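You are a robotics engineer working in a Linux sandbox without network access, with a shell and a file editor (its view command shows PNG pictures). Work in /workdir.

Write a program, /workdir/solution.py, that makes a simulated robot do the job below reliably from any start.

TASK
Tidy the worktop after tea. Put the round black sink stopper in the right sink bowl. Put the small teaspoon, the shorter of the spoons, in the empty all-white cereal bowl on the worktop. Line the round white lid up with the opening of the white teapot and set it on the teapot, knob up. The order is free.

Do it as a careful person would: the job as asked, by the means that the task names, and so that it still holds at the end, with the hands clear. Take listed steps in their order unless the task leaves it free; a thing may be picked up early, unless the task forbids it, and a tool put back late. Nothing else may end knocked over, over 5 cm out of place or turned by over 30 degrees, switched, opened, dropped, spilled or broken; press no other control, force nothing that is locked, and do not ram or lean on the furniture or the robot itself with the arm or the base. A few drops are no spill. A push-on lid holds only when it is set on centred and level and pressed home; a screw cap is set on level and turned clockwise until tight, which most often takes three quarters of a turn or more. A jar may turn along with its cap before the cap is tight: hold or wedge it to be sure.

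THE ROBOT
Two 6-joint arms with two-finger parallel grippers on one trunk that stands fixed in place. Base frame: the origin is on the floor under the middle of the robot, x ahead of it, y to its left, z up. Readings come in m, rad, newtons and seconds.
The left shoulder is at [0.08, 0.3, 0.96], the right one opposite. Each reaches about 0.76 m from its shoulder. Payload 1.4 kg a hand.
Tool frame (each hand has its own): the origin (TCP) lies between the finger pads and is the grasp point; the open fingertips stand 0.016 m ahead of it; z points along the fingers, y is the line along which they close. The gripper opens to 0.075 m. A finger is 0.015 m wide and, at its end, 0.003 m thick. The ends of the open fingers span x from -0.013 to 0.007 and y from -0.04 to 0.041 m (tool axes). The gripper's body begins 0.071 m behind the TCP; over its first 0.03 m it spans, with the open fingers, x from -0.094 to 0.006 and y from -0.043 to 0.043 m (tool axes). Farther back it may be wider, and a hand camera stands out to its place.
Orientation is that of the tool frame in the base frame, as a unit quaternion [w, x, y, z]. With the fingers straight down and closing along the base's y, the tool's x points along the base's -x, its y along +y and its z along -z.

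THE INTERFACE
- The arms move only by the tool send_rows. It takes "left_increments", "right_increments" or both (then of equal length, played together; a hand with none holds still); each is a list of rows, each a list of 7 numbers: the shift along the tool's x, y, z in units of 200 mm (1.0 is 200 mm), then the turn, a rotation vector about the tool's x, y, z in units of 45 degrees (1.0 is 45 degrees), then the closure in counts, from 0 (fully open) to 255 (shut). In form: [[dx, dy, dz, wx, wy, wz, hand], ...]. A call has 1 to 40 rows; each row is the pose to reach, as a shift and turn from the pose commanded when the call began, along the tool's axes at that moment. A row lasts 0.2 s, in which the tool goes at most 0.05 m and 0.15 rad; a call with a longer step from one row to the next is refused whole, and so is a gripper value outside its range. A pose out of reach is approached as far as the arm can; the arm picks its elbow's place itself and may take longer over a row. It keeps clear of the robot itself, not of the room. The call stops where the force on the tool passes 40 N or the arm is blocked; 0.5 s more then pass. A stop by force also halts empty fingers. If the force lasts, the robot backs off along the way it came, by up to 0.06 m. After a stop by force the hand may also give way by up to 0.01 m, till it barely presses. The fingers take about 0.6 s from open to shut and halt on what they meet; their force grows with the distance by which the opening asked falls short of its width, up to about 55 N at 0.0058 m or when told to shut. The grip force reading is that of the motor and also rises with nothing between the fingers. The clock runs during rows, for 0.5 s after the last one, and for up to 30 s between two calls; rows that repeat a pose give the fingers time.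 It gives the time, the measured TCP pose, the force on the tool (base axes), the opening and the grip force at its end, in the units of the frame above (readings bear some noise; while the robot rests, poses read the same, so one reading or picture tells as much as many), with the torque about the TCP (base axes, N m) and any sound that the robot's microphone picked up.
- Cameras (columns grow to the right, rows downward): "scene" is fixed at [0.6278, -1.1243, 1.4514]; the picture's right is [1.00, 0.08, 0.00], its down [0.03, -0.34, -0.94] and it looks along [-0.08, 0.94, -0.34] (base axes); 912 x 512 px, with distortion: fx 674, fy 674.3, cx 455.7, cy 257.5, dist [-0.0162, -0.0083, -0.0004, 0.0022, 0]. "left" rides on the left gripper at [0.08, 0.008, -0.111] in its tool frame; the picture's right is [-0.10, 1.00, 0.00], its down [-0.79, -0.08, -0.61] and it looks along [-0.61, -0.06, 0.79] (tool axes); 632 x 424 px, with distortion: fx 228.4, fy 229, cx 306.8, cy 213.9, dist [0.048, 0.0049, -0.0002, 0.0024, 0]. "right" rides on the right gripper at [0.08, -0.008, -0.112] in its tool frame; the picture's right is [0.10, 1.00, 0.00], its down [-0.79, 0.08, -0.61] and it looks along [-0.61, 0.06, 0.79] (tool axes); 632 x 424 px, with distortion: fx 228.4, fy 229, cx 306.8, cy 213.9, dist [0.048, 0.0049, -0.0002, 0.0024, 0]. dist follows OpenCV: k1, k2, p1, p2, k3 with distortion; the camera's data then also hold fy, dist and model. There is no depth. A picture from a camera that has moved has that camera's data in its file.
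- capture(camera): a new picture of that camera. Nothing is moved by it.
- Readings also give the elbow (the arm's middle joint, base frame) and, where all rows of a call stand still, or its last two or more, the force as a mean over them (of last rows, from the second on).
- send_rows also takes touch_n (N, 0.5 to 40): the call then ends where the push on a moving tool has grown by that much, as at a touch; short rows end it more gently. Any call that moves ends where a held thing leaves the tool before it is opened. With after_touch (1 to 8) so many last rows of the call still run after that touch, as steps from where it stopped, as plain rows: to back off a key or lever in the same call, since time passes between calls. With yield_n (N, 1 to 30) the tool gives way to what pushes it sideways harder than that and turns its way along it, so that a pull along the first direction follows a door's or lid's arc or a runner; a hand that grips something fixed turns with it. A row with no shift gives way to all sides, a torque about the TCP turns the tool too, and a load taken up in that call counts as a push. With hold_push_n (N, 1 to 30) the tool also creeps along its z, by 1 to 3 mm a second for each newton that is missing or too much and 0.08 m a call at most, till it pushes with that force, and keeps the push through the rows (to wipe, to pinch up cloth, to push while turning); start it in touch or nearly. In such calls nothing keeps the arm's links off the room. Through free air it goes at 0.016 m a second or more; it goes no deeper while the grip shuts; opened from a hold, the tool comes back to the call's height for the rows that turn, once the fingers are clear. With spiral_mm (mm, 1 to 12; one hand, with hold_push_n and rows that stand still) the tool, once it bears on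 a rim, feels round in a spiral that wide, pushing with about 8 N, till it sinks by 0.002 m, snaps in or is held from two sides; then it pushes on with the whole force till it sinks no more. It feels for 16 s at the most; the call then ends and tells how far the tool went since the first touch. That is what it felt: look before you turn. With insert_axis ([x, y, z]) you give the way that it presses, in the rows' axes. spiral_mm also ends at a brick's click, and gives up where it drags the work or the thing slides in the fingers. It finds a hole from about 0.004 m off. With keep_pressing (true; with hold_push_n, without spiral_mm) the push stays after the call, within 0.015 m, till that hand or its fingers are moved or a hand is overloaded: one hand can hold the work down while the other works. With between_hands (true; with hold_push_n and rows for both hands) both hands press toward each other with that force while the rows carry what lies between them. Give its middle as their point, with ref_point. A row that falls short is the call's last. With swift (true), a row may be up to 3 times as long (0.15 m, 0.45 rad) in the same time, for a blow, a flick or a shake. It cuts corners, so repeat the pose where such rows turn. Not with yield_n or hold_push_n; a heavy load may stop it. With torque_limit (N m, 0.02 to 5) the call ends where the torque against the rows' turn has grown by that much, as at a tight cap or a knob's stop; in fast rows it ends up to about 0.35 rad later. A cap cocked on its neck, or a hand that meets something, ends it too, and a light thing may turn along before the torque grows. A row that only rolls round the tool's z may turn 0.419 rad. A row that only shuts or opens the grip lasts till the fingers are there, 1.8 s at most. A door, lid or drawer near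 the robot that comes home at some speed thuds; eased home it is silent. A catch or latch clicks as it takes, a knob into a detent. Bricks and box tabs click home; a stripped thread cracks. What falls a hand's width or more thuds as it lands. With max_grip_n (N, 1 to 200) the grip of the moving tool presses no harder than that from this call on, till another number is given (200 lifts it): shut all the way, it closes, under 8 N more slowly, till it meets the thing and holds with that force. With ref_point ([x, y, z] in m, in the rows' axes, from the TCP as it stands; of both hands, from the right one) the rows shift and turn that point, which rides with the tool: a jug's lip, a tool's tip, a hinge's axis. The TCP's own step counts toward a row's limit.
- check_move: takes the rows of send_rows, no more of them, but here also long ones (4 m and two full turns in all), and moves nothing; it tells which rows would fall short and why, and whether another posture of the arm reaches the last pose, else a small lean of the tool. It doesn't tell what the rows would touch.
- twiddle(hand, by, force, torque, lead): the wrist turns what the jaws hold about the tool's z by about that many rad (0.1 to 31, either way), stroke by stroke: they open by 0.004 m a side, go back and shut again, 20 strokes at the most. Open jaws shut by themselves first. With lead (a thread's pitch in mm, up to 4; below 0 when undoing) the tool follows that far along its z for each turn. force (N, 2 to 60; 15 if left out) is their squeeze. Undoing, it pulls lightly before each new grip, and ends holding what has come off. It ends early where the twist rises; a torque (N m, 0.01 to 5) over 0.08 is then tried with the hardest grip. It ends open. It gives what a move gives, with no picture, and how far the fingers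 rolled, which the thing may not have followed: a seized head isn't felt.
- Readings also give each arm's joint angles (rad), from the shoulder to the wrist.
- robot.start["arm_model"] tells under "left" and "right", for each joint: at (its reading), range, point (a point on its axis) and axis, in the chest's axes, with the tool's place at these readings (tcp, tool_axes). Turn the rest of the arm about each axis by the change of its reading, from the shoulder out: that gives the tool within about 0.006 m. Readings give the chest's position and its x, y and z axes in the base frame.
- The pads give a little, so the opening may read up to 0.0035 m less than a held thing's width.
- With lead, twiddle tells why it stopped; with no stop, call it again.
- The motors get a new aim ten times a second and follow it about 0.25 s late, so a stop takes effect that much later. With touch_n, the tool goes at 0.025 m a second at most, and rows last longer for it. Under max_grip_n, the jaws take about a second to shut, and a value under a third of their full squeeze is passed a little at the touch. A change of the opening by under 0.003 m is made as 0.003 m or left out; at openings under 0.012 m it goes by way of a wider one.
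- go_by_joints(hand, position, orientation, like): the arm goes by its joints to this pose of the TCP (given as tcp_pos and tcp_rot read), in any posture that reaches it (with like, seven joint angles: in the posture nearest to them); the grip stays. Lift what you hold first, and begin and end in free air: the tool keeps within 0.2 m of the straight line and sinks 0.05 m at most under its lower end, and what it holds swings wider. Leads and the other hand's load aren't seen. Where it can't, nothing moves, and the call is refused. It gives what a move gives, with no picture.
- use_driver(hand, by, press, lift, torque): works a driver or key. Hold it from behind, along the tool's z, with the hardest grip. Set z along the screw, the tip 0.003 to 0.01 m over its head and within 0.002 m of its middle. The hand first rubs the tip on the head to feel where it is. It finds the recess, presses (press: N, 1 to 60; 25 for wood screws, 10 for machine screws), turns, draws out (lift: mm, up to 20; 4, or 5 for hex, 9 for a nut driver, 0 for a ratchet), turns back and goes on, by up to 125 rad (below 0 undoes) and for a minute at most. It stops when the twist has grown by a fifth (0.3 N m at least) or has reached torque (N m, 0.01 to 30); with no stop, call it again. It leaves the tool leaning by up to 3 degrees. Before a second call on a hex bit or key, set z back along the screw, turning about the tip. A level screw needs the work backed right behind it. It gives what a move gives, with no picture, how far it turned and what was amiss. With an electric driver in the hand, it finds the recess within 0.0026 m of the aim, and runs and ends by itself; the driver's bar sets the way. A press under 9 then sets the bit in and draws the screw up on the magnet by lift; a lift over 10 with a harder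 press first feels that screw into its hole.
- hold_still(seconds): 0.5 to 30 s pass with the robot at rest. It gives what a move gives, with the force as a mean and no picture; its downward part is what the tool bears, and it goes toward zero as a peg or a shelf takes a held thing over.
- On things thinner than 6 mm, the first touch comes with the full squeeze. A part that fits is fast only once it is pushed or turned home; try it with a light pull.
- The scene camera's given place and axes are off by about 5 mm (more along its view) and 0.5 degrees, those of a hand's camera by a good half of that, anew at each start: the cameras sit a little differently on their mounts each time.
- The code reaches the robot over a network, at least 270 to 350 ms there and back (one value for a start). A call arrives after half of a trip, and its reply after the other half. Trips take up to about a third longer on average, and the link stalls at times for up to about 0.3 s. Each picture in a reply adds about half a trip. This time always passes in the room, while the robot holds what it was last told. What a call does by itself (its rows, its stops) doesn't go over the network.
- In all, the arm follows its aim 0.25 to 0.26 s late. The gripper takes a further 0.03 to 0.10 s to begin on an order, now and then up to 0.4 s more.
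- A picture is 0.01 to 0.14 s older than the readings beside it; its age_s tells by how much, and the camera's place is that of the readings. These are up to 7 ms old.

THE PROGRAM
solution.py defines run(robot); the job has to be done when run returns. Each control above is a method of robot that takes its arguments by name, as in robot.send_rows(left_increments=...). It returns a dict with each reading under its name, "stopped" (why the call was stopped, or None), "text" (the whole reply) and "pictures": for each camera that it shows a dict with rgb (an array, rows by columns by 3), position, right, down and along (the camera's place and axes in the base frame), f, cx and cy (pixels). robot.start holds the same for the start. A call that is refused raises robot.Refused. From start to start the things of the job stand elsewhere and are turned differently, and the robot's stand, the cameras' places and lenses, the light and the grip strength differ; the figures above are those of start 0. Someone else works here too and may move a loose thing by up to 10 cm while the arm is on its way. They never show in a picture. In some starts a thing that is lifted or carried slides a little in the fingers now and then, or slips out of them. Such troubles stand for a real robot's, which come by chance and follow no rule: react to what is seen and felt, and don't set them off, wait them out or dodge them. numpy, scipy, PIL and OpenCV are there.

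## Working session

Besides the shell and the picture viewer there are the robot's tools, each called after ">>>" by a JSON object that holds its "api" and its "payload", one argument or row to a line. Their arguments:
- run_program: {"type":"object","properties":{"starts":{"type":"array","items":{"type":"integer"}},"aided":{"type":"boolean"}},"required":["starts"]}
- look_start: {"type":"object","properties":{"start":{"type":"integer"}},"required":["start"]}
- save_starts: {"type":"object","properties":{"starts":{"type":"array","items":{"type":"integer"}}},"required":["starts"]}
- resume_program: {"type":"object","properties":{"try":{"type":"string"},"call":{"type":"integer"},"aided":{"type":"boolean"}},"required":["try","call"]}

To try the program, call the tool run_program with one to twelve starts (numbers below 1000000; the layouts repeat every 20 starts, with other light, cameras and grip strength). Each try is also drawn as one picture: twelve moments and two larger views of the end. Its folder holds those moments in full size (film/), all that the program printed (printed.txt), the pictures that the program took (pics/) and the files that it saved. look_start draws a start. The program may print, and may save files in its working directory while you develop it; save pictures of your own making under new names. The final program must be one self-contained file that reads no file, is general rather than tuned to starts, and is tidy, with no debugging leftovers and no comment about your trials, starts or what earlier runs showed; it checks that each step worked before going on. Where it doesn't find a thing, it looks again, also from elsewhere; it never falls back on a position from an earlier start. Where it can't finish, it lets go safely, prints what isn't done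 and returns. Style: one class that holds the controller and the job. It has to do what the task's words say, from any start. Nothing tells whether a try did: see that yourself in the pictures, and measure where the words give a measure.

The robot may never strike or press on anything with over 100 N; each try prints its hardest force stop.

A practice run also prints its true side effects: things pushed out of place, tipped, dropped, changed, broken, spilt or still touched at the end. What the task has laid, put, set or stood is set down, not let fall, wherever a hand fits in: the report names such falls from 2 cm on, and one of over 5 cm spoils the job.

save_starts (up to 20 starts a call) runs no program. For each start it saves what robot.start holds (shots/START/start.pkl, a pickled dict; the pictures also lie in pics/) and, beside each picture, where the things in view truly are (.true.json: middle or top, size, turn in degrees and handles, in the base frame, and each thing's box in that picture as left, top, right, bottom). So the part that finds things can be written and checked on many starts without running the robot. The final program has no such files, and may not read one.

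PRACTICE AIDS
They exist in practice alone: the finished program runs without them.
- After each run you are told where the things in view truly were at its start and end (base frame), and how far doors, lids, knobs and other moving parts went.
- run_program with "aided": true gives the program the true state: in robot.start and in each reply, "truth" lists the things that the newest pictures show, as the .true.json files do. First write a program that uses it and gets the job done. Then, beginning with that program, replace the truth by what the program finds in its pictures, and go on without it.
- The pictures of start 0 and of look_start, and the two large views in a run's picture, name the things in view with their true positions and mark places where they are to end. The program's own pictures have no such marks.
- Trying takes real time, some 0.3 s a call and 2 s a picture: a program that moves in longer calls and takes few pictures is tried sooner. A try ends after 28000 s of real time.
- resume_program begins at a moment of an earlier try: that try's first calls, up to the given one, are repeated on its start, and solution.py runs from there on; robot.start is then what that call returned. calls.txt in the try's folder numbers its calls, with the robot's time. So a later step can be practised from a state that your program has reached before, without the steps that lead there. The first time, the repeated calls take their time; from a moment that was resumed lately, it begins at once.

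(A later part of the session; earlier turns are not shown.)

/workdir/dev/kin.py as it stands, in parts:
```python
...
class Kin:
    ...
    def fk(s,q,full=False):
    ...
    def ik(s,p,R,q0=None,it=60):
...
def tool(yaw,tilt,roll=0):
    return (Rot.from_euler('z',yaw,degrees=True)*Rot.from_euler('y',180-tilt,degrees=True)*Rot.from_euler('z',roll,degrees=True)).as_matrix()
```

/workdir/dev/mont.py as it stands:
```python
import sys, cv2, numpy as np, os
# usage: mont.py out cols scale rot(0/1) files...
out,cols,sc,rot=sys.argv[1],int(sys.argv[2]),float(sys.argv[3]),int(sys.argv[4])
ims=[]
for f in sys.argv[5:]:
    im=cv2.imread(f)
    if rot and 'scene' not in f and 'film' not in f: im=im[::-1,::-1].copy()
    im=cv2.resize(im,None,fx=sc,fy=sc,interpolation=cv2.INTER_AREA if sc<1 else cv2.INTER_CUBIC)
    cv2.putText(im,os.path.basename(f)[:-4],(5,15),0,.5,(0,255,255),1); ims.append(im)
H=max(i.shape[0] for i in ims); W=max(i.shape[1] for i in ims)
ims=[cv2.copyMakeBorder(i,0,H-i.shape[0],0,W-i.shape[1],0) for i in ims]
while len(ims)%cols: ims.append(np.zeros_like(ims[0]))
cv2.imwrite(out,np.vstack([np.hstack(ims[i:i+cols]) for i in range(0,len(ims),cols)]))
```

View /workdir/dev/m.png

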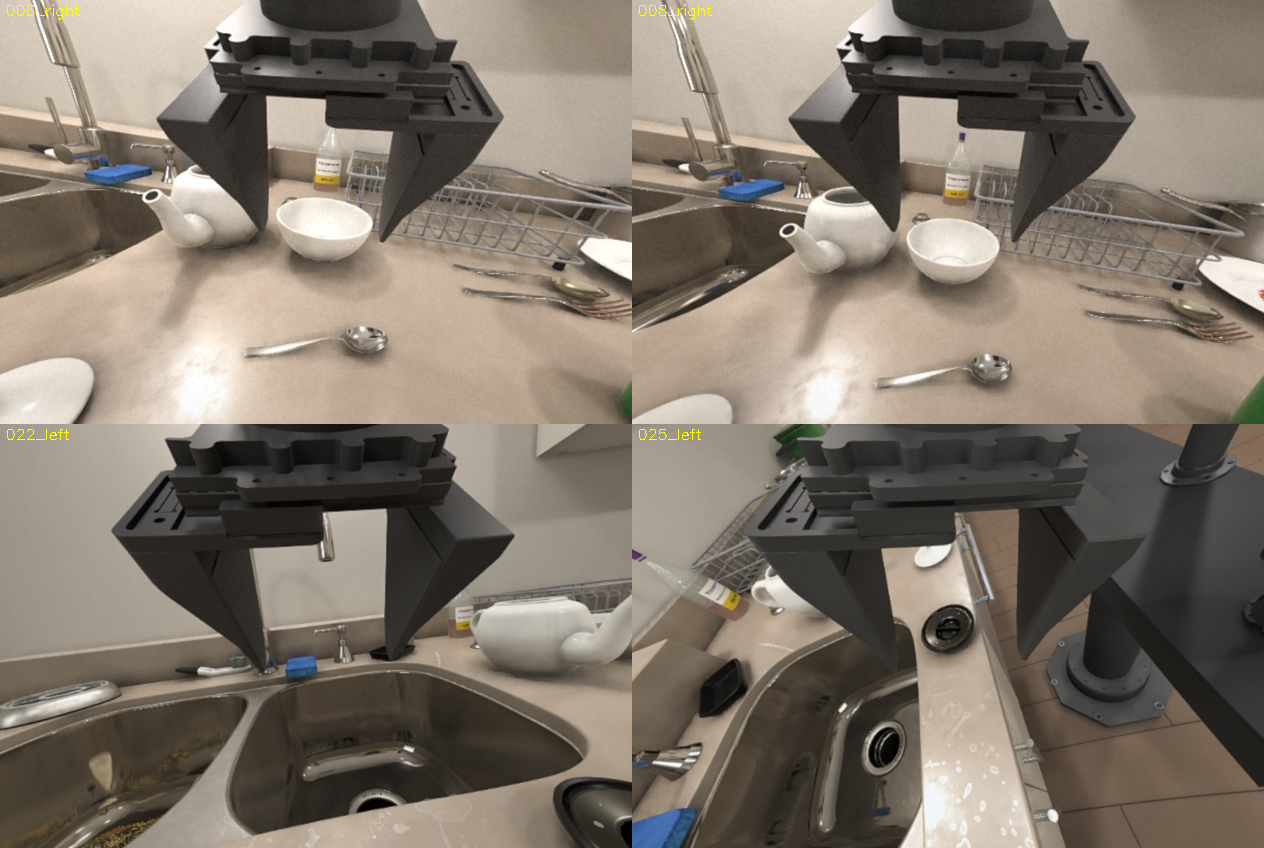

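```bash
cd /workdir
cat > dev/reach.py <<'E'
import sys; sys.path.insert(0,'dev')
from kin import *
import json
d=pickle.load(open('shots/0/start.pkl','rb'))
K={h:Kin(d['arm_model'][h],np.array(d['chest position'])) for h in('left','right')}
def ok(h,p,yaw,tilt,roll=0):
    k=K[h]; q0=k.at.copy(); a=np.arctan2(p[1]-k.pt[0][1],p[0]-k.pt[0][0]); q0[0]=a*k.ax[0][2]
    q,e=k.ik(np.array(p),tool(yaw,tilt,roll),q0,40); return e<5e-4,q
print('max z by r, tilt')
for x in (.25,.3,.35,.4,.45,.5,.55,.6,.65):
    row=[]
    for t in (0,10,20,30,45):
        zs=[z for z in np.arange(.92,1.4,.02) if ok('right',[x,-.3,z],0,t)[0]]
        row.append(round(max(zs),2) if zs else None)
    print(x,row)
for s in range(20):
    T={x['name']:x for x in json.load(open(f'shots/{s}/pics/000_scene.true.json'))['things']}
    tp=T['teapot']; a=np.radians(tp['yaw']); c=np.array(tp['centre'][:2])+.004*np.array([np.cos(a),np.sin(a)])
    o=[]
    for h,y in(('left',.3),('right',-.3)):
        yaw=np.degrees(np.arctan2(c[1]-y,c[0]-.06))
        t=[t for t in range(45,105,3) if ok(h,[*c,1.085],yaw,t)[0]]
        o.append((h,round(yaw),t[:1],'off',round((yaw-tp['yaw']+90)%180-90)))
    print(s,c.round(3),tp['yaw'],o)
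E
time python3 dev/reach.py
```

```text
max z by r, tilt
0.25 [np.float64(1.02), np.float64(1.06), np.float64(1.1), np.float64(1.14), np.float64(1.2)]
0.3 [np.float64(1.02), np.float64(1.06), np.float64(1.1), np.float64(1.14), np.float64(1.22)]
0.35 [np.float64(1.02), np.float64(1.06), np.float64(1.1), np.float64(1.16), np.float64(1.22)]
0.4 [np.float64(1.0), np.float64(1.04), np.float64(1.1), np.float64(1.14), np.float64(1.22)]
0.45 [np.float64(0.96), np.float64(1.02), np.float64(1.08), np.float64(1.14), np.float64(1.2)]
0.5 [np.float64(0.92), np.float64(0.98), np.float64(1.04), np.float64(1.1), np.float64(1.18)]
0.55 [None, np.float64(0.92), np.float64(1.0), np.float64(1.06), np.float64(1.14)]
0.6 [None, None, None, np.float64(1.0), np.float64(1.1)]
0.65 [None, None, None, None, np.float64(1.04)]
0 [ 0.7  -0.01] 0.0 [('left', -26, [78], 'off', -26), ('right', 24, [75], 'off', 24)]
1 [ 0.65 -0.06] 0.0 [('left', -31, [72], 'off', -31), ('right', 22, [60], 'off', 22)]
2 [ 0.705 -0.091] -177.0 [('left', -31, [96], 'off', -34), ('right', 18, [69], 'off', 15)]
3 [ 0.713 -0.071] -2.0 [('left', -30, [93], 'off', -28), ('right', 19, [75], 'off', 21)]
4 [ 0.7  -0.01] 0.0 [('left', -26, [78], 'off', -26), ('right', 24, [75], 'off', 24)]
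5 [ 0.7  -0.01] 0.0 [('left', -26, [78], 'off', -26), ('right', 24, [75], 'off', 24)]
6 [ 0.743 -0.028] -12.0 [('left', -26, [96], 'off', -14), ('right', 22, [87], 'off', 34)]
7 [0.692 0.023] 9.0 [('left', -24, [72], 'off', -33), ('right', 27, [78], 'off', 18)]
8 [ 0.7  -0.01] 0.0 [('left', -26, [78], 'off', -26), ('right', 24, [75], 'off', 24)]
9 [ 0.646 -0.069] -5.0 [('left', -32, [75], 'off', -27), ('right', 21, [60], 'off', 26)]
10 [ 0.735 -0.061] 176.0 [('left', -28, [102], 'off', -24), ('right', 20, [81], 'off', 24)]
11 [ 0.7  -0.06] 0.0 [('left', -29, [87], 'off', -29), ('right', 21, [72], 'off', 21)]
12 [0.65 0.04] 0.0 [('left', -24, [63], 'off', -24), ('right', 30, [72], 'off', 30)]
13 [ 0.7  -0.01] 0.0 [('left', -26, [78], 'off', -26), ('right', 24, [75], 'off', 24)]
14 [0.672 0.014] 165.0 [('left', -25, [69], 'off', -10), ('right', 27, [72], 'off', 42)]
15 [ 0.704 -0.083] 179.0 [('left', -31, [93], 'off', -30), ('right', 19, [72], 'off', 20)]
16 [ 0.64 -0.01] 175.0 [('left', -28, [66], 'off', -23), ('right', 27, [63], 'off', 32)]
17 [ 0.692 -0.043] 158.0 [('left', -28, [81], 'off', -6), ('right', 22, [72], 'off', 44)]
18 [ 0.674 -0.079] 171.0 [('left', -32, [81], 'off', -23), ('right', 20, [66], 'off', 29)]
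19 [0.697 0.033] 178.0 [('left', -23, [72], 'off', -21), ('right', 28, [81], 'off', 30)]
real	0m8.150s
user	0m8.247s
sys	0m0.036s
```

```bash
cd /workdir; cat > dev/base.py <<'E'
import pickle, numpy as np
from scipy.spatial.transform import Rotation as Rot
from kin import Kin, tool
def quat2R(q): return Rot.from_quat([q[1],q[2],q[3],q[0]]).as_matrix()
def rv(R): return Rot.from_matrix(R).as_rotvec()
class Base:
    def __init__(s,robot,model=None):
        s.robot=robot; s.r=robot.start; s.log=[]
        m=robot.start.get('arm_model') or pickle.load(open('/workdir/shots/0/start.pkl','rb'))['arm_model']
        s.K={h:Kin(m[h],np.array([0,0,.96])) for h in('left','right')}
        s.grip={'left':0,'right':0}; s.truth=robot.start.get('truth'); s.quiet=False
        s.cmd={h:s.pose(h) for h in s.K}
    def pose(s,h): return np.array(s.r[h+'_tcp_pos']),quat2R(s.r[h+'_tcp_rot'])
    def q(s,h): return np.array(s.r[h+'_joint angles'])
    def T(s,name): return [t for t in s.truth if t['name']==name][0]
    def rad(s,h,p): return np.degrees(np.arctan2(p[1]-(.3 if h=='left' else -.3),p[0]-.06))
    def rows(s,h,poses,**k):
        p0,R0=s.cmd[h]
        rows=[[float(v) for v in np.r_[R0.T@(p-p0)/.2,rv(R0.T@R)/(np.pi/4),s.grip[h]]] for p,R in poses]
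        r=s.robot.send_rows(**{h+'_increments':rows},**k); s.r=r
        if 'truth' in r: s.truth=r['truth']
        bad=[v for kk,v in r.items() if 'reach' in kk]
        p,R=poses[-1]; pm,Rm=s.pose(h)
        s.cmd[h]=(pm,Rm) if (bad or r['stopped']) else (p,R)
        if not s.quiet: print(h,np.round(p,3),'err',np.round((pm-p)*1000,1),np.round(np.degrees(rv(Rm@R.T)),1),'F',r[h+'_contact_force'],'w',r[h+'_gripper_width'],r[h+'_grasp_force'],r['stopped'] or '',bad or '',[l for l in r['text'].split('\n') if 'sound' in l or 'hear' in l] or '')
        return r
    def go(s,h,p,R,joint=False,step=.03,hold=0,**k):
        p=np.array(p,float); p0,R0=s.cmd[h]; w=rv(R0.T@R)
        n=int(max(1,np.ceil(np.linalg.norm(p-p0)/step),np.ceil(np.linalg.norm(w)/.1)))
        if joint:
            K=s.K[h]; q0,_=K.ik(p0,R0,s.q(h)); qq=K.at.copy(); qq[0]=np.radians(s.rad(h,p))*K.ax[0][2]; q1,e=K.ik(p,R,qq)
            if e>1e-3: print('UNREACH',p,e)
            n=int(n*1.3)+1
            poses=[K.fk(q0+(q1-q0)*i/n) for i in range(1,n+1)]
        else: poses=[(p0+(p-p0)*i/n,R0@Rot.from_rotvec(w*i/n).as_matrix()) for i in range(1,n+1)]
        poses+=[poses[-1]]*hold
        for i in range(0,len(poses),40):
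            r=s.rows(h,poses[i:i+40],**k)
            if r['stopped']: break
        return r
    def setgrip(s,h,width,n=1,**k):
        s.grip[h]=float(np.clip(255*(1-width/.075),0,255)); return s.rows(h,[s.cmd[h]]*n,**k)
    def cap(s,c,tag=''):
        r=s.robot.capture(camera=c); p=r['pictures'][c]
        if 'truth' in r: s.truth=r['truth']
        s.log.append(dict(cam=c,tag=tag,pic=p,state={k:v for k,v in s.r.items() if k not in('pictures','text','truth','arm_model')},truth=s.truth)); return p
    def save(s): pickle.dump(s.log,open('log.pkl','wb'))
E
cat > solution.py <<'E'
import sys; sys.path.insert(0,'/workdir/dev')
from base import *
def run(robot):
    b=Base(robot)
    for h in('left','right'):
        p,R=b.pose(h); b.go(h,[min(p[0],.28),p[1],1.02],tool(0,0))
    lid=np.array(b.T('teapot lid')['centre']); st=np.array(b.T('sink stopper')['centre']); sp=np.array(b.T('teaspoon')['centre']); tp=np.array(b.T('teapot')['centre']); bw=np.array(b.T('cereal bowl')['centre'])
    def look(h,p,yaw,tilt,roll=0,tag=''):
        b.go(h,p,tool(b.rad(h,p) if yaw is None else yaw,tilt,roll),joint=True); b.cap(h,tag)
    h='right'
    look(h,[.33,-.25,1.09],None,20)
    look(h,[.36,-.12,1.09],None,20)
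    look(h,[.36,-.12,1.13],10,30)
    look(h,[.45,-.15,1.13],None,30)
    look(h,[.52,-.12,1.15],None,45)
    look(h,[.58,-.08,1.17],None,60)
    look(h,[.45,-.15,1.09],None,25,60)
    look(h,[.45,-.15,1.09],None,25,-60)
    look(h,lid+[0,0,.08],None,20)
    look(h,lid+[-.01,-.01,.05],None,45)
    look(h,lid+[-.06,-.05,.06],None,45)
    look(h,sp+[0,0,.1],None,20)
    look(h,sp+[0,0,.05],None,10)
    look(h,[.28,-.3,1.08],None,20)
    h='left'
    look(h,[.33,.25,1.09],None,20)
    look(h,[.36,.12,1.09],None,20)
    look(h,[.5,.1,1.15],None,45)
    look(h,st+[0,0,.08],None,10)
    look(h,st+[0,0,.04],None,0)
    look(h,st+[0,0,.04],None,0,70)
    look(h,st+[0,0,.04],None,0,-70)
    look(h,[.47,.27,1.07],None,22)
    b.cap('scene')
    b.save()
E
```

```text
(no output)
```

>>> {"api": "run_program", "payload": {
  "starts": [0,7],
  "aided": true
}}

```text
start 0: the program ran to its end; ended at 83 s after 47 calls; force stops 0; side effects: none; picture: runs/003_start0/film.png
truly, at the start (base frame, m): sink stopper middle [0.427, 0.199, 0.918], turned 68.0 degrees; teaspoon middle [0.532, -0.207, 0.917], turned -73.0 degrees; cereal bowl middle [0.7, -0.18, 0.944], turned -90.0 degrees; teapot lid middle [0.436, -0.019, 0.93], turned -46.0 degrees; teapot middle [0.696, -0.01, 0.969], turned 0.0 degrees; dishwasher program dial middle [0.39, -0.221, 0.777], turned to 0.0 degrees (shut 0.0, open 240.0); dishwasher power button middle [0.399, -0.163, 0.771], slid to -0.0 (shut 0.0, open 0.002); dishwasher start button middle [0.399, -0.499, 0.771], slid to -0.0 (shut 0.0, open 0.002); dirty mug middle [0.53, -0.518, 0.957], turned -90.0 degrees; right sink cupboard door middle [0.411, 0.219, 0.495], turned to 0.0 degrees (shut 0.0, open 100.0);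 dirty mug middle [0.51, -0.668, 0.957], turned -90.0 degrees; dirty fork middle [0.672, -0.49, 0.921], turned -86.0 degrees; dishwasher door middle [0.436, -0.261, 0.467], turned to -0.0 degrees (shut 0.0, open 88.0)
truly, at the end (base frame, m): sink stopper middle [0.427, 0.199, 0.918], turned 68.0 degrees; right sink bowl top [0.675, 0.277, 0.686], turned -90.0 degrees; teaspoon middle [0.532, -0.207, 0.917], turned -73.0 degrees; cereal bowl middle [0.7, -0.18, 0.944], turned -90.0 degrees; teapot lid middle [0.436, -0.019, 0.93], turned -46.0 degrees; teapot middle [0.696, -0.01, 0.969], turned 0.0 degrees; dishwasher program dial middle [0.39, -0.221, 0.777], turned to 0.0 degrees (shut 0.0, open 240.0); dirty mug middle [0.53, -0.518, 0.957], turned -90.0 degrees; dishwasher power button middle [0.399, -0.163, 0.771], slid to -0.0 (shut 0.0, open 0.002); dishwasher start button middle [0.399, -0.499, 0.771], slid to -0.0 (shut 0.0, open 0.002); dirty mug middle [0.51, -0.668, 0.957], turned -90.0 degrees; tap spout middle [0.866, 0.399, 1.225], turned to 50.0 degrees (shut -50.0, open 50.0); tap lever middle [0.866, 0.473, 1.032], turned to 0.0 degrees (shut 0.0, open 30.0)
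truly, parts that move: dishwasher program dial turns from 0 (shut) to 240 (open) degrees: 0 at the start, 0 to 0 on the way, 0 at the end; dishwasher power button slides from 0 (shut) to 2 (open) mm: -0 at the start, -0 to -0 on the way, -0 at the end; dishwasher start button slides from 0 (shut) to 2 (open) mm: -0 at the start, -0 to -0 on the way, -0 at the end; right sink cupboard door turns from 0 (shut) to 100 (open) degrees: 0 at the start, 0 to 0 on the way, 0 at the end; dishwasher door turns from 0 (shut) to 88 (open) degrees: -0 at the start, -0 to -0 on the way, -0 at the end; disposer button slides from 0 (shut) to 6 (open) mm: -0 at the start, -0 to -0 on the way, -0 at the end; tap spout turns from -50 (shut) to 50 (open) degrees: 50 at the start, 50 to 50 on the way, 50 at the end; tap lever turns from 0 (shut) to 30 (open) degrees: 0 at the start, 0 to 0 on the way, 0 at the end
left [0.28 0.3  1.02] err [-0.6 -0.1 -4.2] [ 0.2  0.7 -0.3] F [1.7, -0.7, -0.4] w 0.075 0.1   
right [ 0.28  -0.298  1.02 ] err [-1.4  0.6 -4.3] [ 0.   0.5 -0.1] F [-1.3, -0.5, -1.6] w 0.075 0.0   
right [ 0.33 -0.25  1.09] err [-0.7 -0.3 -3.8] [-0.2  1.4 -0.4] F [0.3, -1.0, -2.2] w 0.075 0.0   
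right [ 0.36 -0.12  1.09] err [ 0.  -0.4  1.4] [ 0.2 -0.2 -0.2] F [1.5, 1.6, 1.0] w 0.075 0.0   
right [ 0.36 -0.12  1.13] err [ 0.5 -0.5 -4.8] [-0.6  1.   0.3] F [2.9, 1.6, 1.9] w 0.075 0.2   
UNREACH [ 0.45 -0.15  1.13] 0.004184420078984566
right [ 0.452 -0.149  1.131] err [-0.3  1.4  1.9] [ 0.1 -0.5 -0.2] F [-7.2, -1.1, -7.0] w 0.075 0.0   
right [ 0.52 -0.12  1.15] err [-1.4  0.9  1.5] [-0.  -0.1 -0.2] F [-5.4, -1.4, -3.4] w 0.075 0.0   
right [ 0.58 -0.08  1.17] err [ 1.7 -0.7 -3.6] [-0.1  0.5 -0.3] F [4.3, 0.8, 1.8] w 0.075 0.1   
right [ 0.45 -0.15  1.09] err [ 3.6  1.7 -2.5] [-0.6 -0.2  0.4] F [8.5, 2.6, 5.9] w 0.075 0.2   
right [ 0.45 -0.15  1.09] err [ 0.5 -0.2 -1.9] [ 0.2  0.3 -0.4] F [-0.6, -0.5, -1.7] w 0.075 0.0   
right [ 0.436 -0.019  1.01 ] err [ 0.9 -2.4  2.6] [-0.1 -0.4  0.1] F [5.6, 4.0, 3.8] w 0.075 0.0   
right [ 0.426 -0.029  0.98 ] err [ 1.   0.4 -2.3] [-0.7  0.8  0. ] F [5.8, 4.5, 2.0] w 0.075 0.1   
right [ 0.376 -0.069  0.99 ] err [3.3 2.5 1. ] [ 0.2 -0.2  0.1] F [4.1, 2.5, 1.0] w 0.075 0.0   
right [ 0.532 -0.207  1.017] err [-0.1  0.8  4.4] [-0.1 -0.5  0.1] F [-5.8, -0.7, -1.5] w 0.075 0.1   
UNREACH [ 0.532 -0.207  0.967] 0.03479487017892437
right [ 0.549 -0.204  0.945] err [-0.3  0.7  6. ] [ 0.1 -0.6  0.1] F [-0.9, 0.2, 0.7] w 0.075 0.0   
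right [ 0.28 -0.3   1.08] err [-0.5  0.1  1.5] [-0.1  0.2  0.3] F [1.7, 0.7, 3.3] w 0.075 0.1   
left [0.33 0.25 1.09] err [-1.4  0.5 -4.7] [0.1 1.3 0. ] F [-3.2, 1.6, -4.1] w 0.075 0.1   
left [0.36 0.12 1.09] err [-0.3  1.4  0.3] [-0.  -0.3 -0.1] F [-3.9, 2.6, -4.5] w 0.075 0.0   
left [0.5  0.1  1.15] err [-1.9 -1.6  1. ] [-0.1  0.  -0.1] F [-8.6, 3.4, -9.0] w 0.075 0.0   
left [0.427 0.199 0.998] err [ 3.  -1.9 -1.8] [ 0.3 -0.1 -0.4] F [8.8, -3.4, 4.0] w 0.075 0.1   
left [0.427 0.199 0.958] err [-0.8  0.3  2.1] [ 0.2 -0.5 -0.4] F [-9.8, 1.8, -3.5] w 0.075 0.1   
left [0.427 0.199 0.958] err [ 1.1  0.6 -2.9] [0.2 0.6 0.6] F [4.0, -1.1, 1.5] w 0.075 0.1   
left [0.427 0.199 0.958] err [-0.6 -1.5 -3.7] [ 0.1  0.5 -0.6] F [3.0, 0.0, 0.0] w 0.075 0.0   
left [0.47 0.27 1.07] err [ 1.8 -0.8 -6.8] [0.1 1.  0.3] F [2.4, -0.1, 0.3] w 0.075 0.1

start 7: the program ran to its end; ended at 81 s after 47 calls; force stops 0; side effects: none; picture: runs/003_start7/film.png
truly, at the start (base frame, m): sink stopper middle [0.428, 0.187, 0.918], turned -79.0 degrees; right sink bowl top [0.675, 0.277, 0.686], turned -90.0 degrees; teaspoon middle [0.487, -0.265, 0.917], turned -145.0 degrees; cereal bowl middle [0.657, -0.191, 0.944], turned 5.0 degrees; teapot lid middle [0.429, -0.001, 0.93], turned 54.0 degrees; teapot middle [0.688, 0.022, 0.969], turned 9.0 degrees; dishwasher program dial middle [0.39, -0.221, 0.777], turned to 0.0 degrees (shut 0.0, open 240.0); dishwasher power button middle [0.399, -0.163, 0.771], slid to -0.0 (shut 0.0, open 0.002); dishwasher start button middle [0.399, -0.499, 0.771], slid to -0.0 (shut 0.0, open 0.002); dirty mug middle [0.53, -0.518, 0.957], turned -90.0 degrees; dirty mug middle [0.51, -0.668, 0.957], turned -90.0 degrees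; right sink cupboard door middle [0.411, 0.219, 0.495], turned to 0.0 degrees (shut 0.0, open 100.0); dirty fork middle [0.672, -0.49, 0.921], turned -86.0 degrees; dishwasher door middle [0.436, -0.261, 0.467], turned to -0.0 degrees (shut 0.0, open 88.0)
truly, at the end (base frame, m): sink stopper middle [0.437, 0.216, 0.918], turned -79.0 degrees; right sink bowl top [0.675, 0.277, 0.686], turned -90.0 degrees; teaspoon middle [0.487, -0.265, 0.917], turned -145.0 degrees; cereal bowl middle [0.657, -0.191, 0.944], turned 5.0 degrees; teapot lid middle [0.429, -0.001, 0.93], turned 54.0 degrees; teapot middle [0.688, 0.022, 0.969], turned 9.0 degrees; dishwasher program dial middle [0.39, -0.221, 0.777], turned to 0.0 degrees (shut 0.0, open 240.0); dirty mug middle [0.53, -0.518, 0.957], turned -90.0 degrees; dishwasher power button middle [0.399, -0.163, 0.771], slid to -0.0 (shut 0.0, open 0.002); dishwasher start button middle [0.399, -0.499, 0.771], slid to -0.0 (shut 0.0, open 0.002); dirty mug middle [0.51, -0.668, 0.957], turned -90.0 degrees; tap lever middle [0.866, 0.473, 1.032], turned to 0.0 degrees (shut 0.0, open 30.0); tap spout middle [0.866, 0.399, 1.225], turned to 50.0 degrees (shut -50.0, open 50.0)
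truly, parts that move: dishwasher program dial turns from 0 (shut) to 240 (open) degrees: 0 at the start, 0 to 0 on the way, 0 at the end; dishwasher power button slides from 0 (shut) to 2 (open) mm: -0 at the start, -0 to -0 on the way, -0 at the end; dishwasher start button slides from 0 (shut) to 2 (open) mm: -0 at the start, -0 to -0 on the way, -0 at the end; right sink cupboard door turns from 0 (shut) to 100 (open) degrees: 0 at the start, 0 to 0 on the way, 0 at the end; dishwasher door turns from 0 (shut) to 88 (open) degrees: -0 at the start, -0 to -0 on the way, -0 at the end; disposer button slides from 0 (shut) to 6 (open) mm: -0 at the start, -0 to -0 on the way, -0 at the end; tap lever turns from 0 (shut) to 30 (open) degrees: 0 at the start, 0 to 0 on the way, 0 at the end; tap spout turns from -50 (shut) to 50 (open) degrees: 50 at the start, 50 to 50 on the way, 50 at the end
left [0.28 0.3  1.02] err [-0.6 -0.4 -3.4] [ 0.3  0.6 -0.5] F [0.0, -1.0, -2.7] w 0.0749 0.1   
right [ 0.28  -0.302  1.02 ] err [-0.7 -0.7 -3.4] [ 0.   0.6 -0.2] F [-0.1, 0.9, -2.1] w 0.0749 0.0   
right [ 0.33 -0.25  1.09] err [-0.9 -0.1 -4.2] [-0.2  1.3 -0.3] F [0.0, -1.6, -0.9] w 0.0749 0.1   
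right [ 0.36 -0.12  1.09] err [-0.5  0.4  0.2] [ 0.2 -0.3 -0.2] F [-5.9, -4.2, -7.0] w 0.0749 0.0   
right [ 0.36 -0.12  1.13] err [ 0.7  0.1 -3.8] [-0.3  0.8  0.2] F [3.3, 2.2, 3.6] w 0.0749 0.0   
UNREACH [ 0.45 -0.15  1.13] 0.004480888614621599
right [ 0.452 -0.149  1.131] err [9.9 4.5 4.8] [ 1.1 -2.7 -0.1] F [0.4, 0.7, -1.6] w 0.0749 0.1   
right [ 0.52 -0.12  1.15] err [ 0.  -0.4 -2.4] [-0.2  0.6 -0.2] F [-1.7, -0.8, -1.0] w 0.0749 0.2   
right [ 0.58 -0.08  1.17] err [ 0.8 -0.9 -3. ] [-0.2  0.5 -0.1] F [5.0, 1.5, 3.7] w 0.0749 0.0   
right [ 0.45 -0.15  1.09] err [ 2.8  1.3 -3.4] [-0.3  0.1  0.6] F [9.0, 2.8, 6.6] w 0.0749 0.1   
right [ 0.45 -0.15  1.09] err [ 0.9 -0.8 -2.6] [ 0.3  0.4 -0.4] F [0.2, -0.8, -1.5] w 0.0749 0.1   
right [ 4.29e-01 -1.00e-03  1.01e+00] err [ 1.1 -1.9  3.4] [ 0.1 -0.4 -0.1] F [4.9, 4.1, 3.2] w 0.0749 0.1   
right [ 0.419 -0.011  0.98 ] err [ 1.   0.4 -3.4] [-0.4  0.6  0.1] F [6.7, 4.7, 1.9] w 0.0749 0.1   
right [ 0.369 -0.051  0.99 ] err [ 2.6  1.5 -0.3] [ 0.   0.1 -0. ] F [4.3, 3.5, 2.5] w 0.0749 0.0   
right [ 0.487 -0.265  1.017] err [ 0.1 -1.   2.2] [-0.  -0.5  0.1] F [1.9, 0.7, 1.4] w 0.0749 0.1   
right [ 0.487 -0.265  0.967] err [ 0.3 -0.5  2.6] [ 0.1 -0.4  0.1] F [-4.4, -0.7, -1.3] w 0.0749 0.0   
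right [ 0.28 -0.3   1.08] err [1.8 0.4 0.3] [-0.  -0.   0.1] F [0.4, -1.0, -0.9] w 0.0749 0.1   
left [0.33 0.25 1.09] err [-1.7  0.5 -3.4] [0.3 1.  0.3] F [0.8, 0.9, -3.6] w 0.0749 0.1   
left [0.36 0.12 1.09] err [-1.9  2.2  0.1] [-0.3 -0.2  0.2] F [-3.9, 2.2, -4.7] w 0.0749 0.0   
left [0.5  0.1  1.15] err [-1.6 -1.3  3. ] [-0.1 -0.2 -0.2] F [-9.7, 2.1, -9.7] w 0.0749 0.1   
left [0.428 0.187 0.998] err [ 1.  -1.6 -3.1] [ 0.2  0.5 -0.4] F [9.6, -3.5, 3.9] w 0.0749 0.0   
left [0.428 0.187 0.958] err [-1.2 -1.7  1.7] [-0.1 -0.3 -0.1] F [-6.9, 1.8, -2.2] w 0.0749 0.1   
left [0.428 0.187 0.958] err [ 1.   0.1 -3.5] [0.3 0.8 0.6] F [5.2, -2.0, 2.2] w 0.0749 0.0   
left [0.428 0.187 0.958] err [-1.3 -1.4 -3.3] [ 0.2  0.6 -0.6] F [-0.2, 0.5, -2.2] w 0.0749 0.0   
left [0.47 0.27 1.07] err [ 0.6 -1.6 -5.3] [0.1 0.8 0.3] F [-6.0, 0.9, -6.4] w 0.0749 0.1
```

```bash
cd /workdir; cat > dev/showlog.py <<'E'
import sys, pickle, cv2, numpy as np
# showlog.py run cols scale idx...   (idx may be i:x0,y0,x1,y1 crop in the upright picture)
L=pickle.load(open(f'runs/{sys.argv[1]}/log.pkl','rb')); cols=int(sys.argv[2]); sc=float(sys.argv[3])
ims=[]
for a in (sys.argv[4:] or map(str,range(len(L)))):
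    i=int(a.split(':')[0]); im=L[i]['pic']['rgb'][:,:,::-1]
    if L[i]['cam']!='scene': im=im[::-1,::-1]
    if ':' in a:
        x0,y0,x1,y1=map(int,a.split(':')[1].split(',')); im=im[y0:y1,x0:x1]
    im=cv2.resize(im.copy(),None,fx=sc,fy=sc,interpolation=cv2.INTER_AREA if sc<1 else cv2.INTER_CUBIC)
    cv2.putText(im,f"{i} {L[i].get('tag','')}",(5,15),0,.5,(0,255,255),1); ims.append(im)
H=max(i.shape[0] for i in ims); W=max(i.shape[1] for i in ims)
ims=[cv2.copyMakeBorder(i,0,H-i.shape[0],0,W-i.shape[1],0) for i in ims]
while len(ims)%cols: ims.append(np.zeros_like(ims[0]))
cv2.imwrite('dev/m.png',np.vstack([np.hstack(ims[i:i+cols]) for i in range(0,len(ims),cols)]))
E
python3 dev/showlog.py 003_start0 3 0.9 0 1 3 4 5 8 9 10 11 14 17 18
```

```text
(no output)
```

View /workdir/dev/m.png

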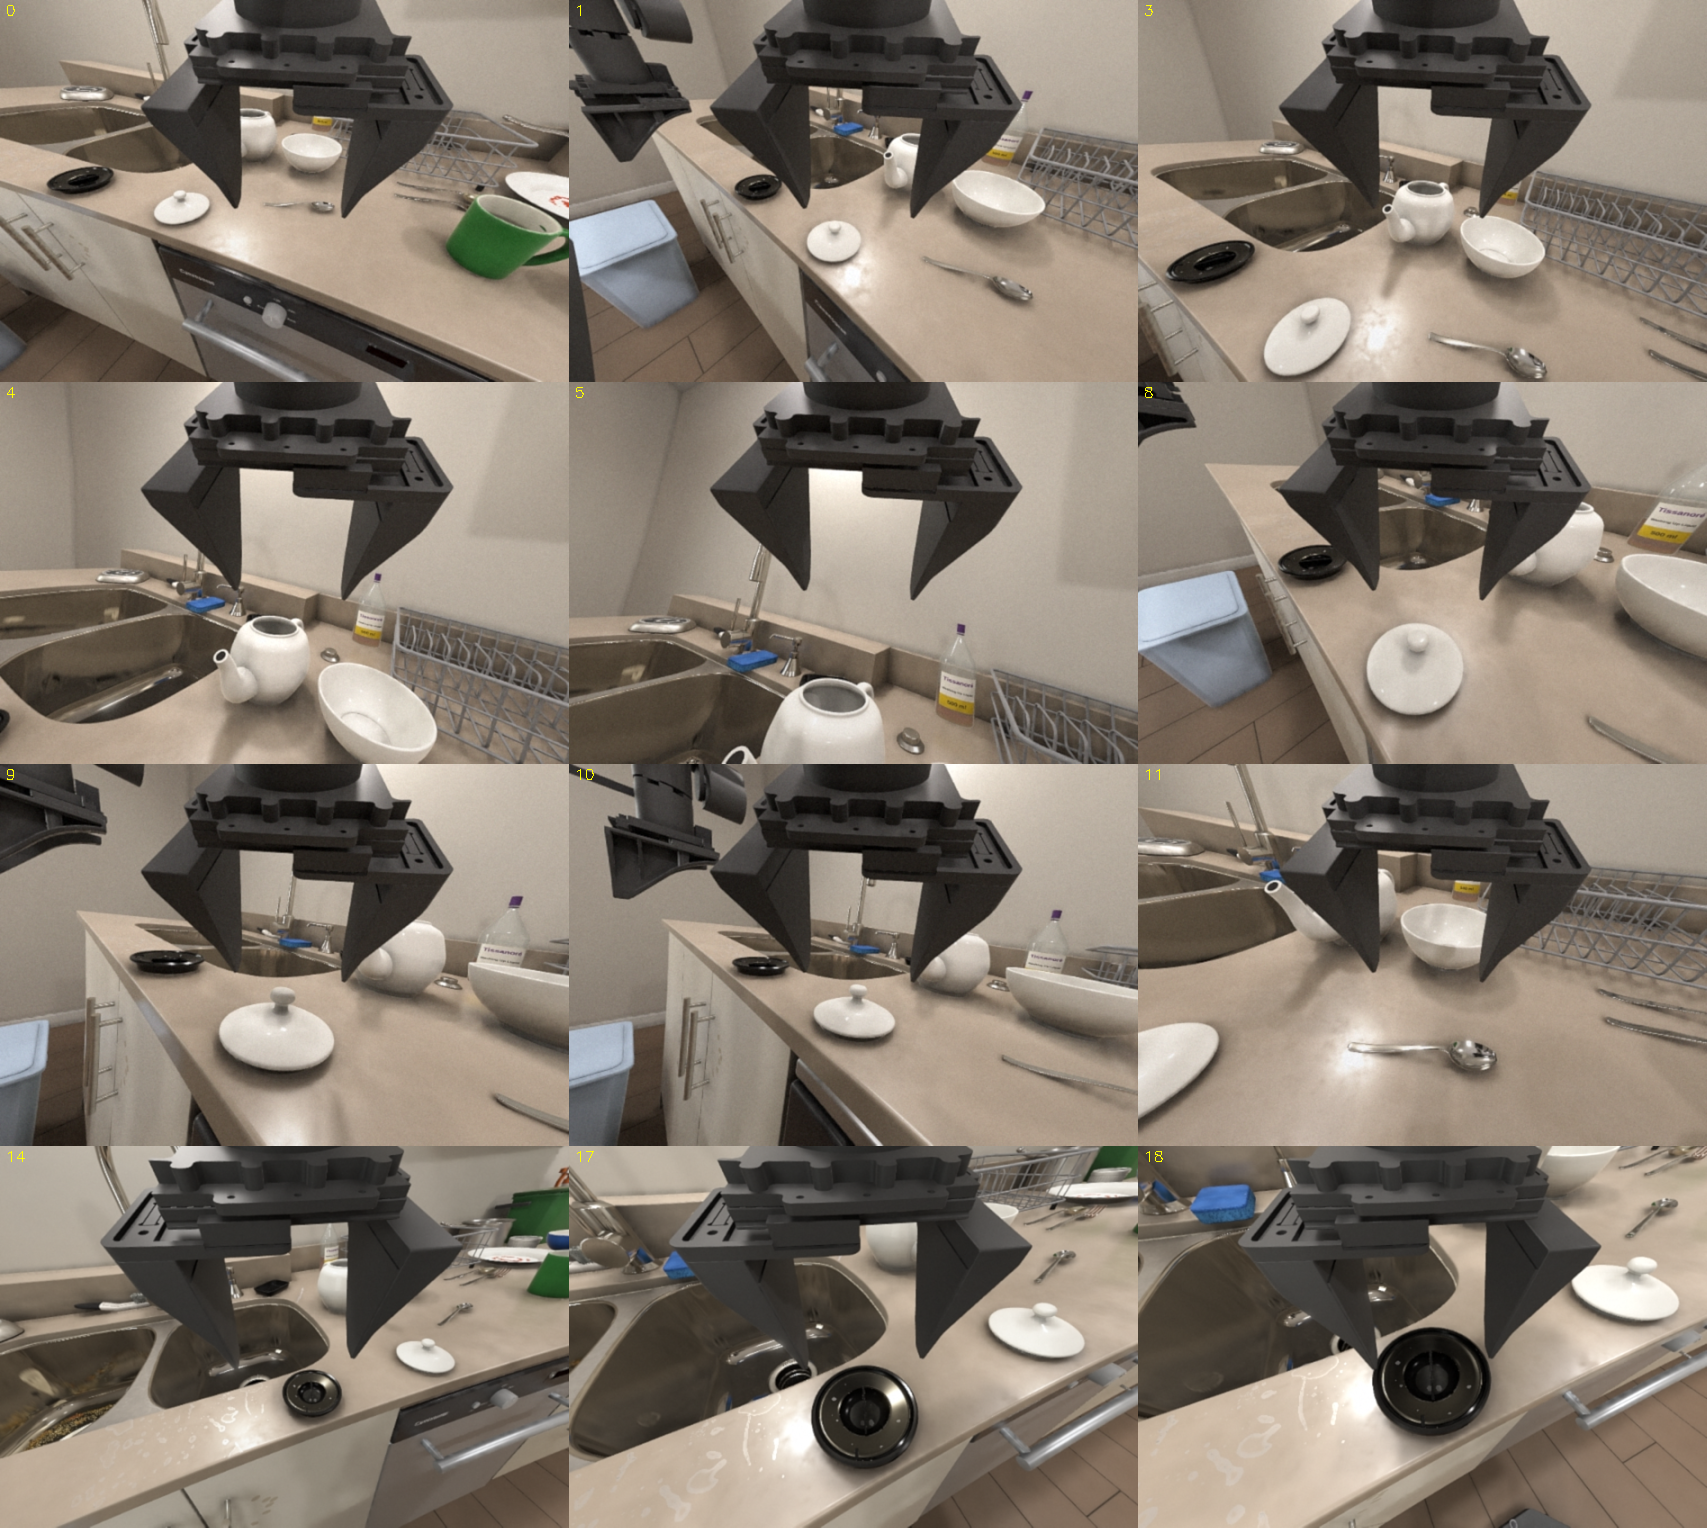

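```bash
cd /workdir; cat > dev/zoom.py <<'E'
import sys, pickle, cv2, numpy as np
sys.path.insert(0,'dev')
def proj(p,X):
    X=np.atleast_2d(X)-p['position']; c=X@np.array([p['right'],p['down'],p['along']]).T
    x,y=c[:,0]/c[:,2],c[:,1]/c[:,2]; k1,k2,p1,p2,k3=p['dist']; r=x*x+y*y; g=1+k1*r+k2*r*r
    return np.c_[p['f']*(x*g+2*p1*x*y+p2*(r+2*x*x))+p['cx'],p['fy']*(y*g+p1*(r+2*y*y)+2*p2*x*y)+p['cy']]
def crop(e,name,half,size=420,gam=1):
    p=e['pic']; c=np.array([t for t in e['truth'] if t['name']==name][0]['centre']); u=proj(p,c)[0]
    h=half*p['f']/((c-p['position'])@p['along']); s=size/(2*h)*(1 if e['cam']=='scene' else -1)
    M=np.array([[s,0,size/2-s*u[0]],[0,s,size/2-s*u[1]]]); im=cv2.warpAffine(p['rgb'][:,:,::-1],M,(size,size),flags=cv2.INTER_CUBIC)
    return (255*(im/255.)**gam).astype(np.uint8)
if __name__=='__main__':
    A=pickle.load(open('runs/003_start0/log.pkl','rb')); B=pickle.load(open('runs/003_start7/log.pkl','rb'))
    r1=[crop(A[i],'sink stopper',.06,gam=.5) for i in(17,18,19,20)]
    r2=[crop(B[i],'sink stopper',.06,gam=.5) for i in(17,18,19,22)]
    r3=[crop(A[9],'teapot lid',.06),crop(B[22],'teapot lid',.06),crop(A[5],'teapot',.12),crop(B[12],'teaspoon',.09)]
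    cv2.imwrite('dev/m.png',np.vstack([np.hstack(r) for r in(r1,r2,r3)]))
E
python3 dev/zoom.py
```

```text
(no output)
```

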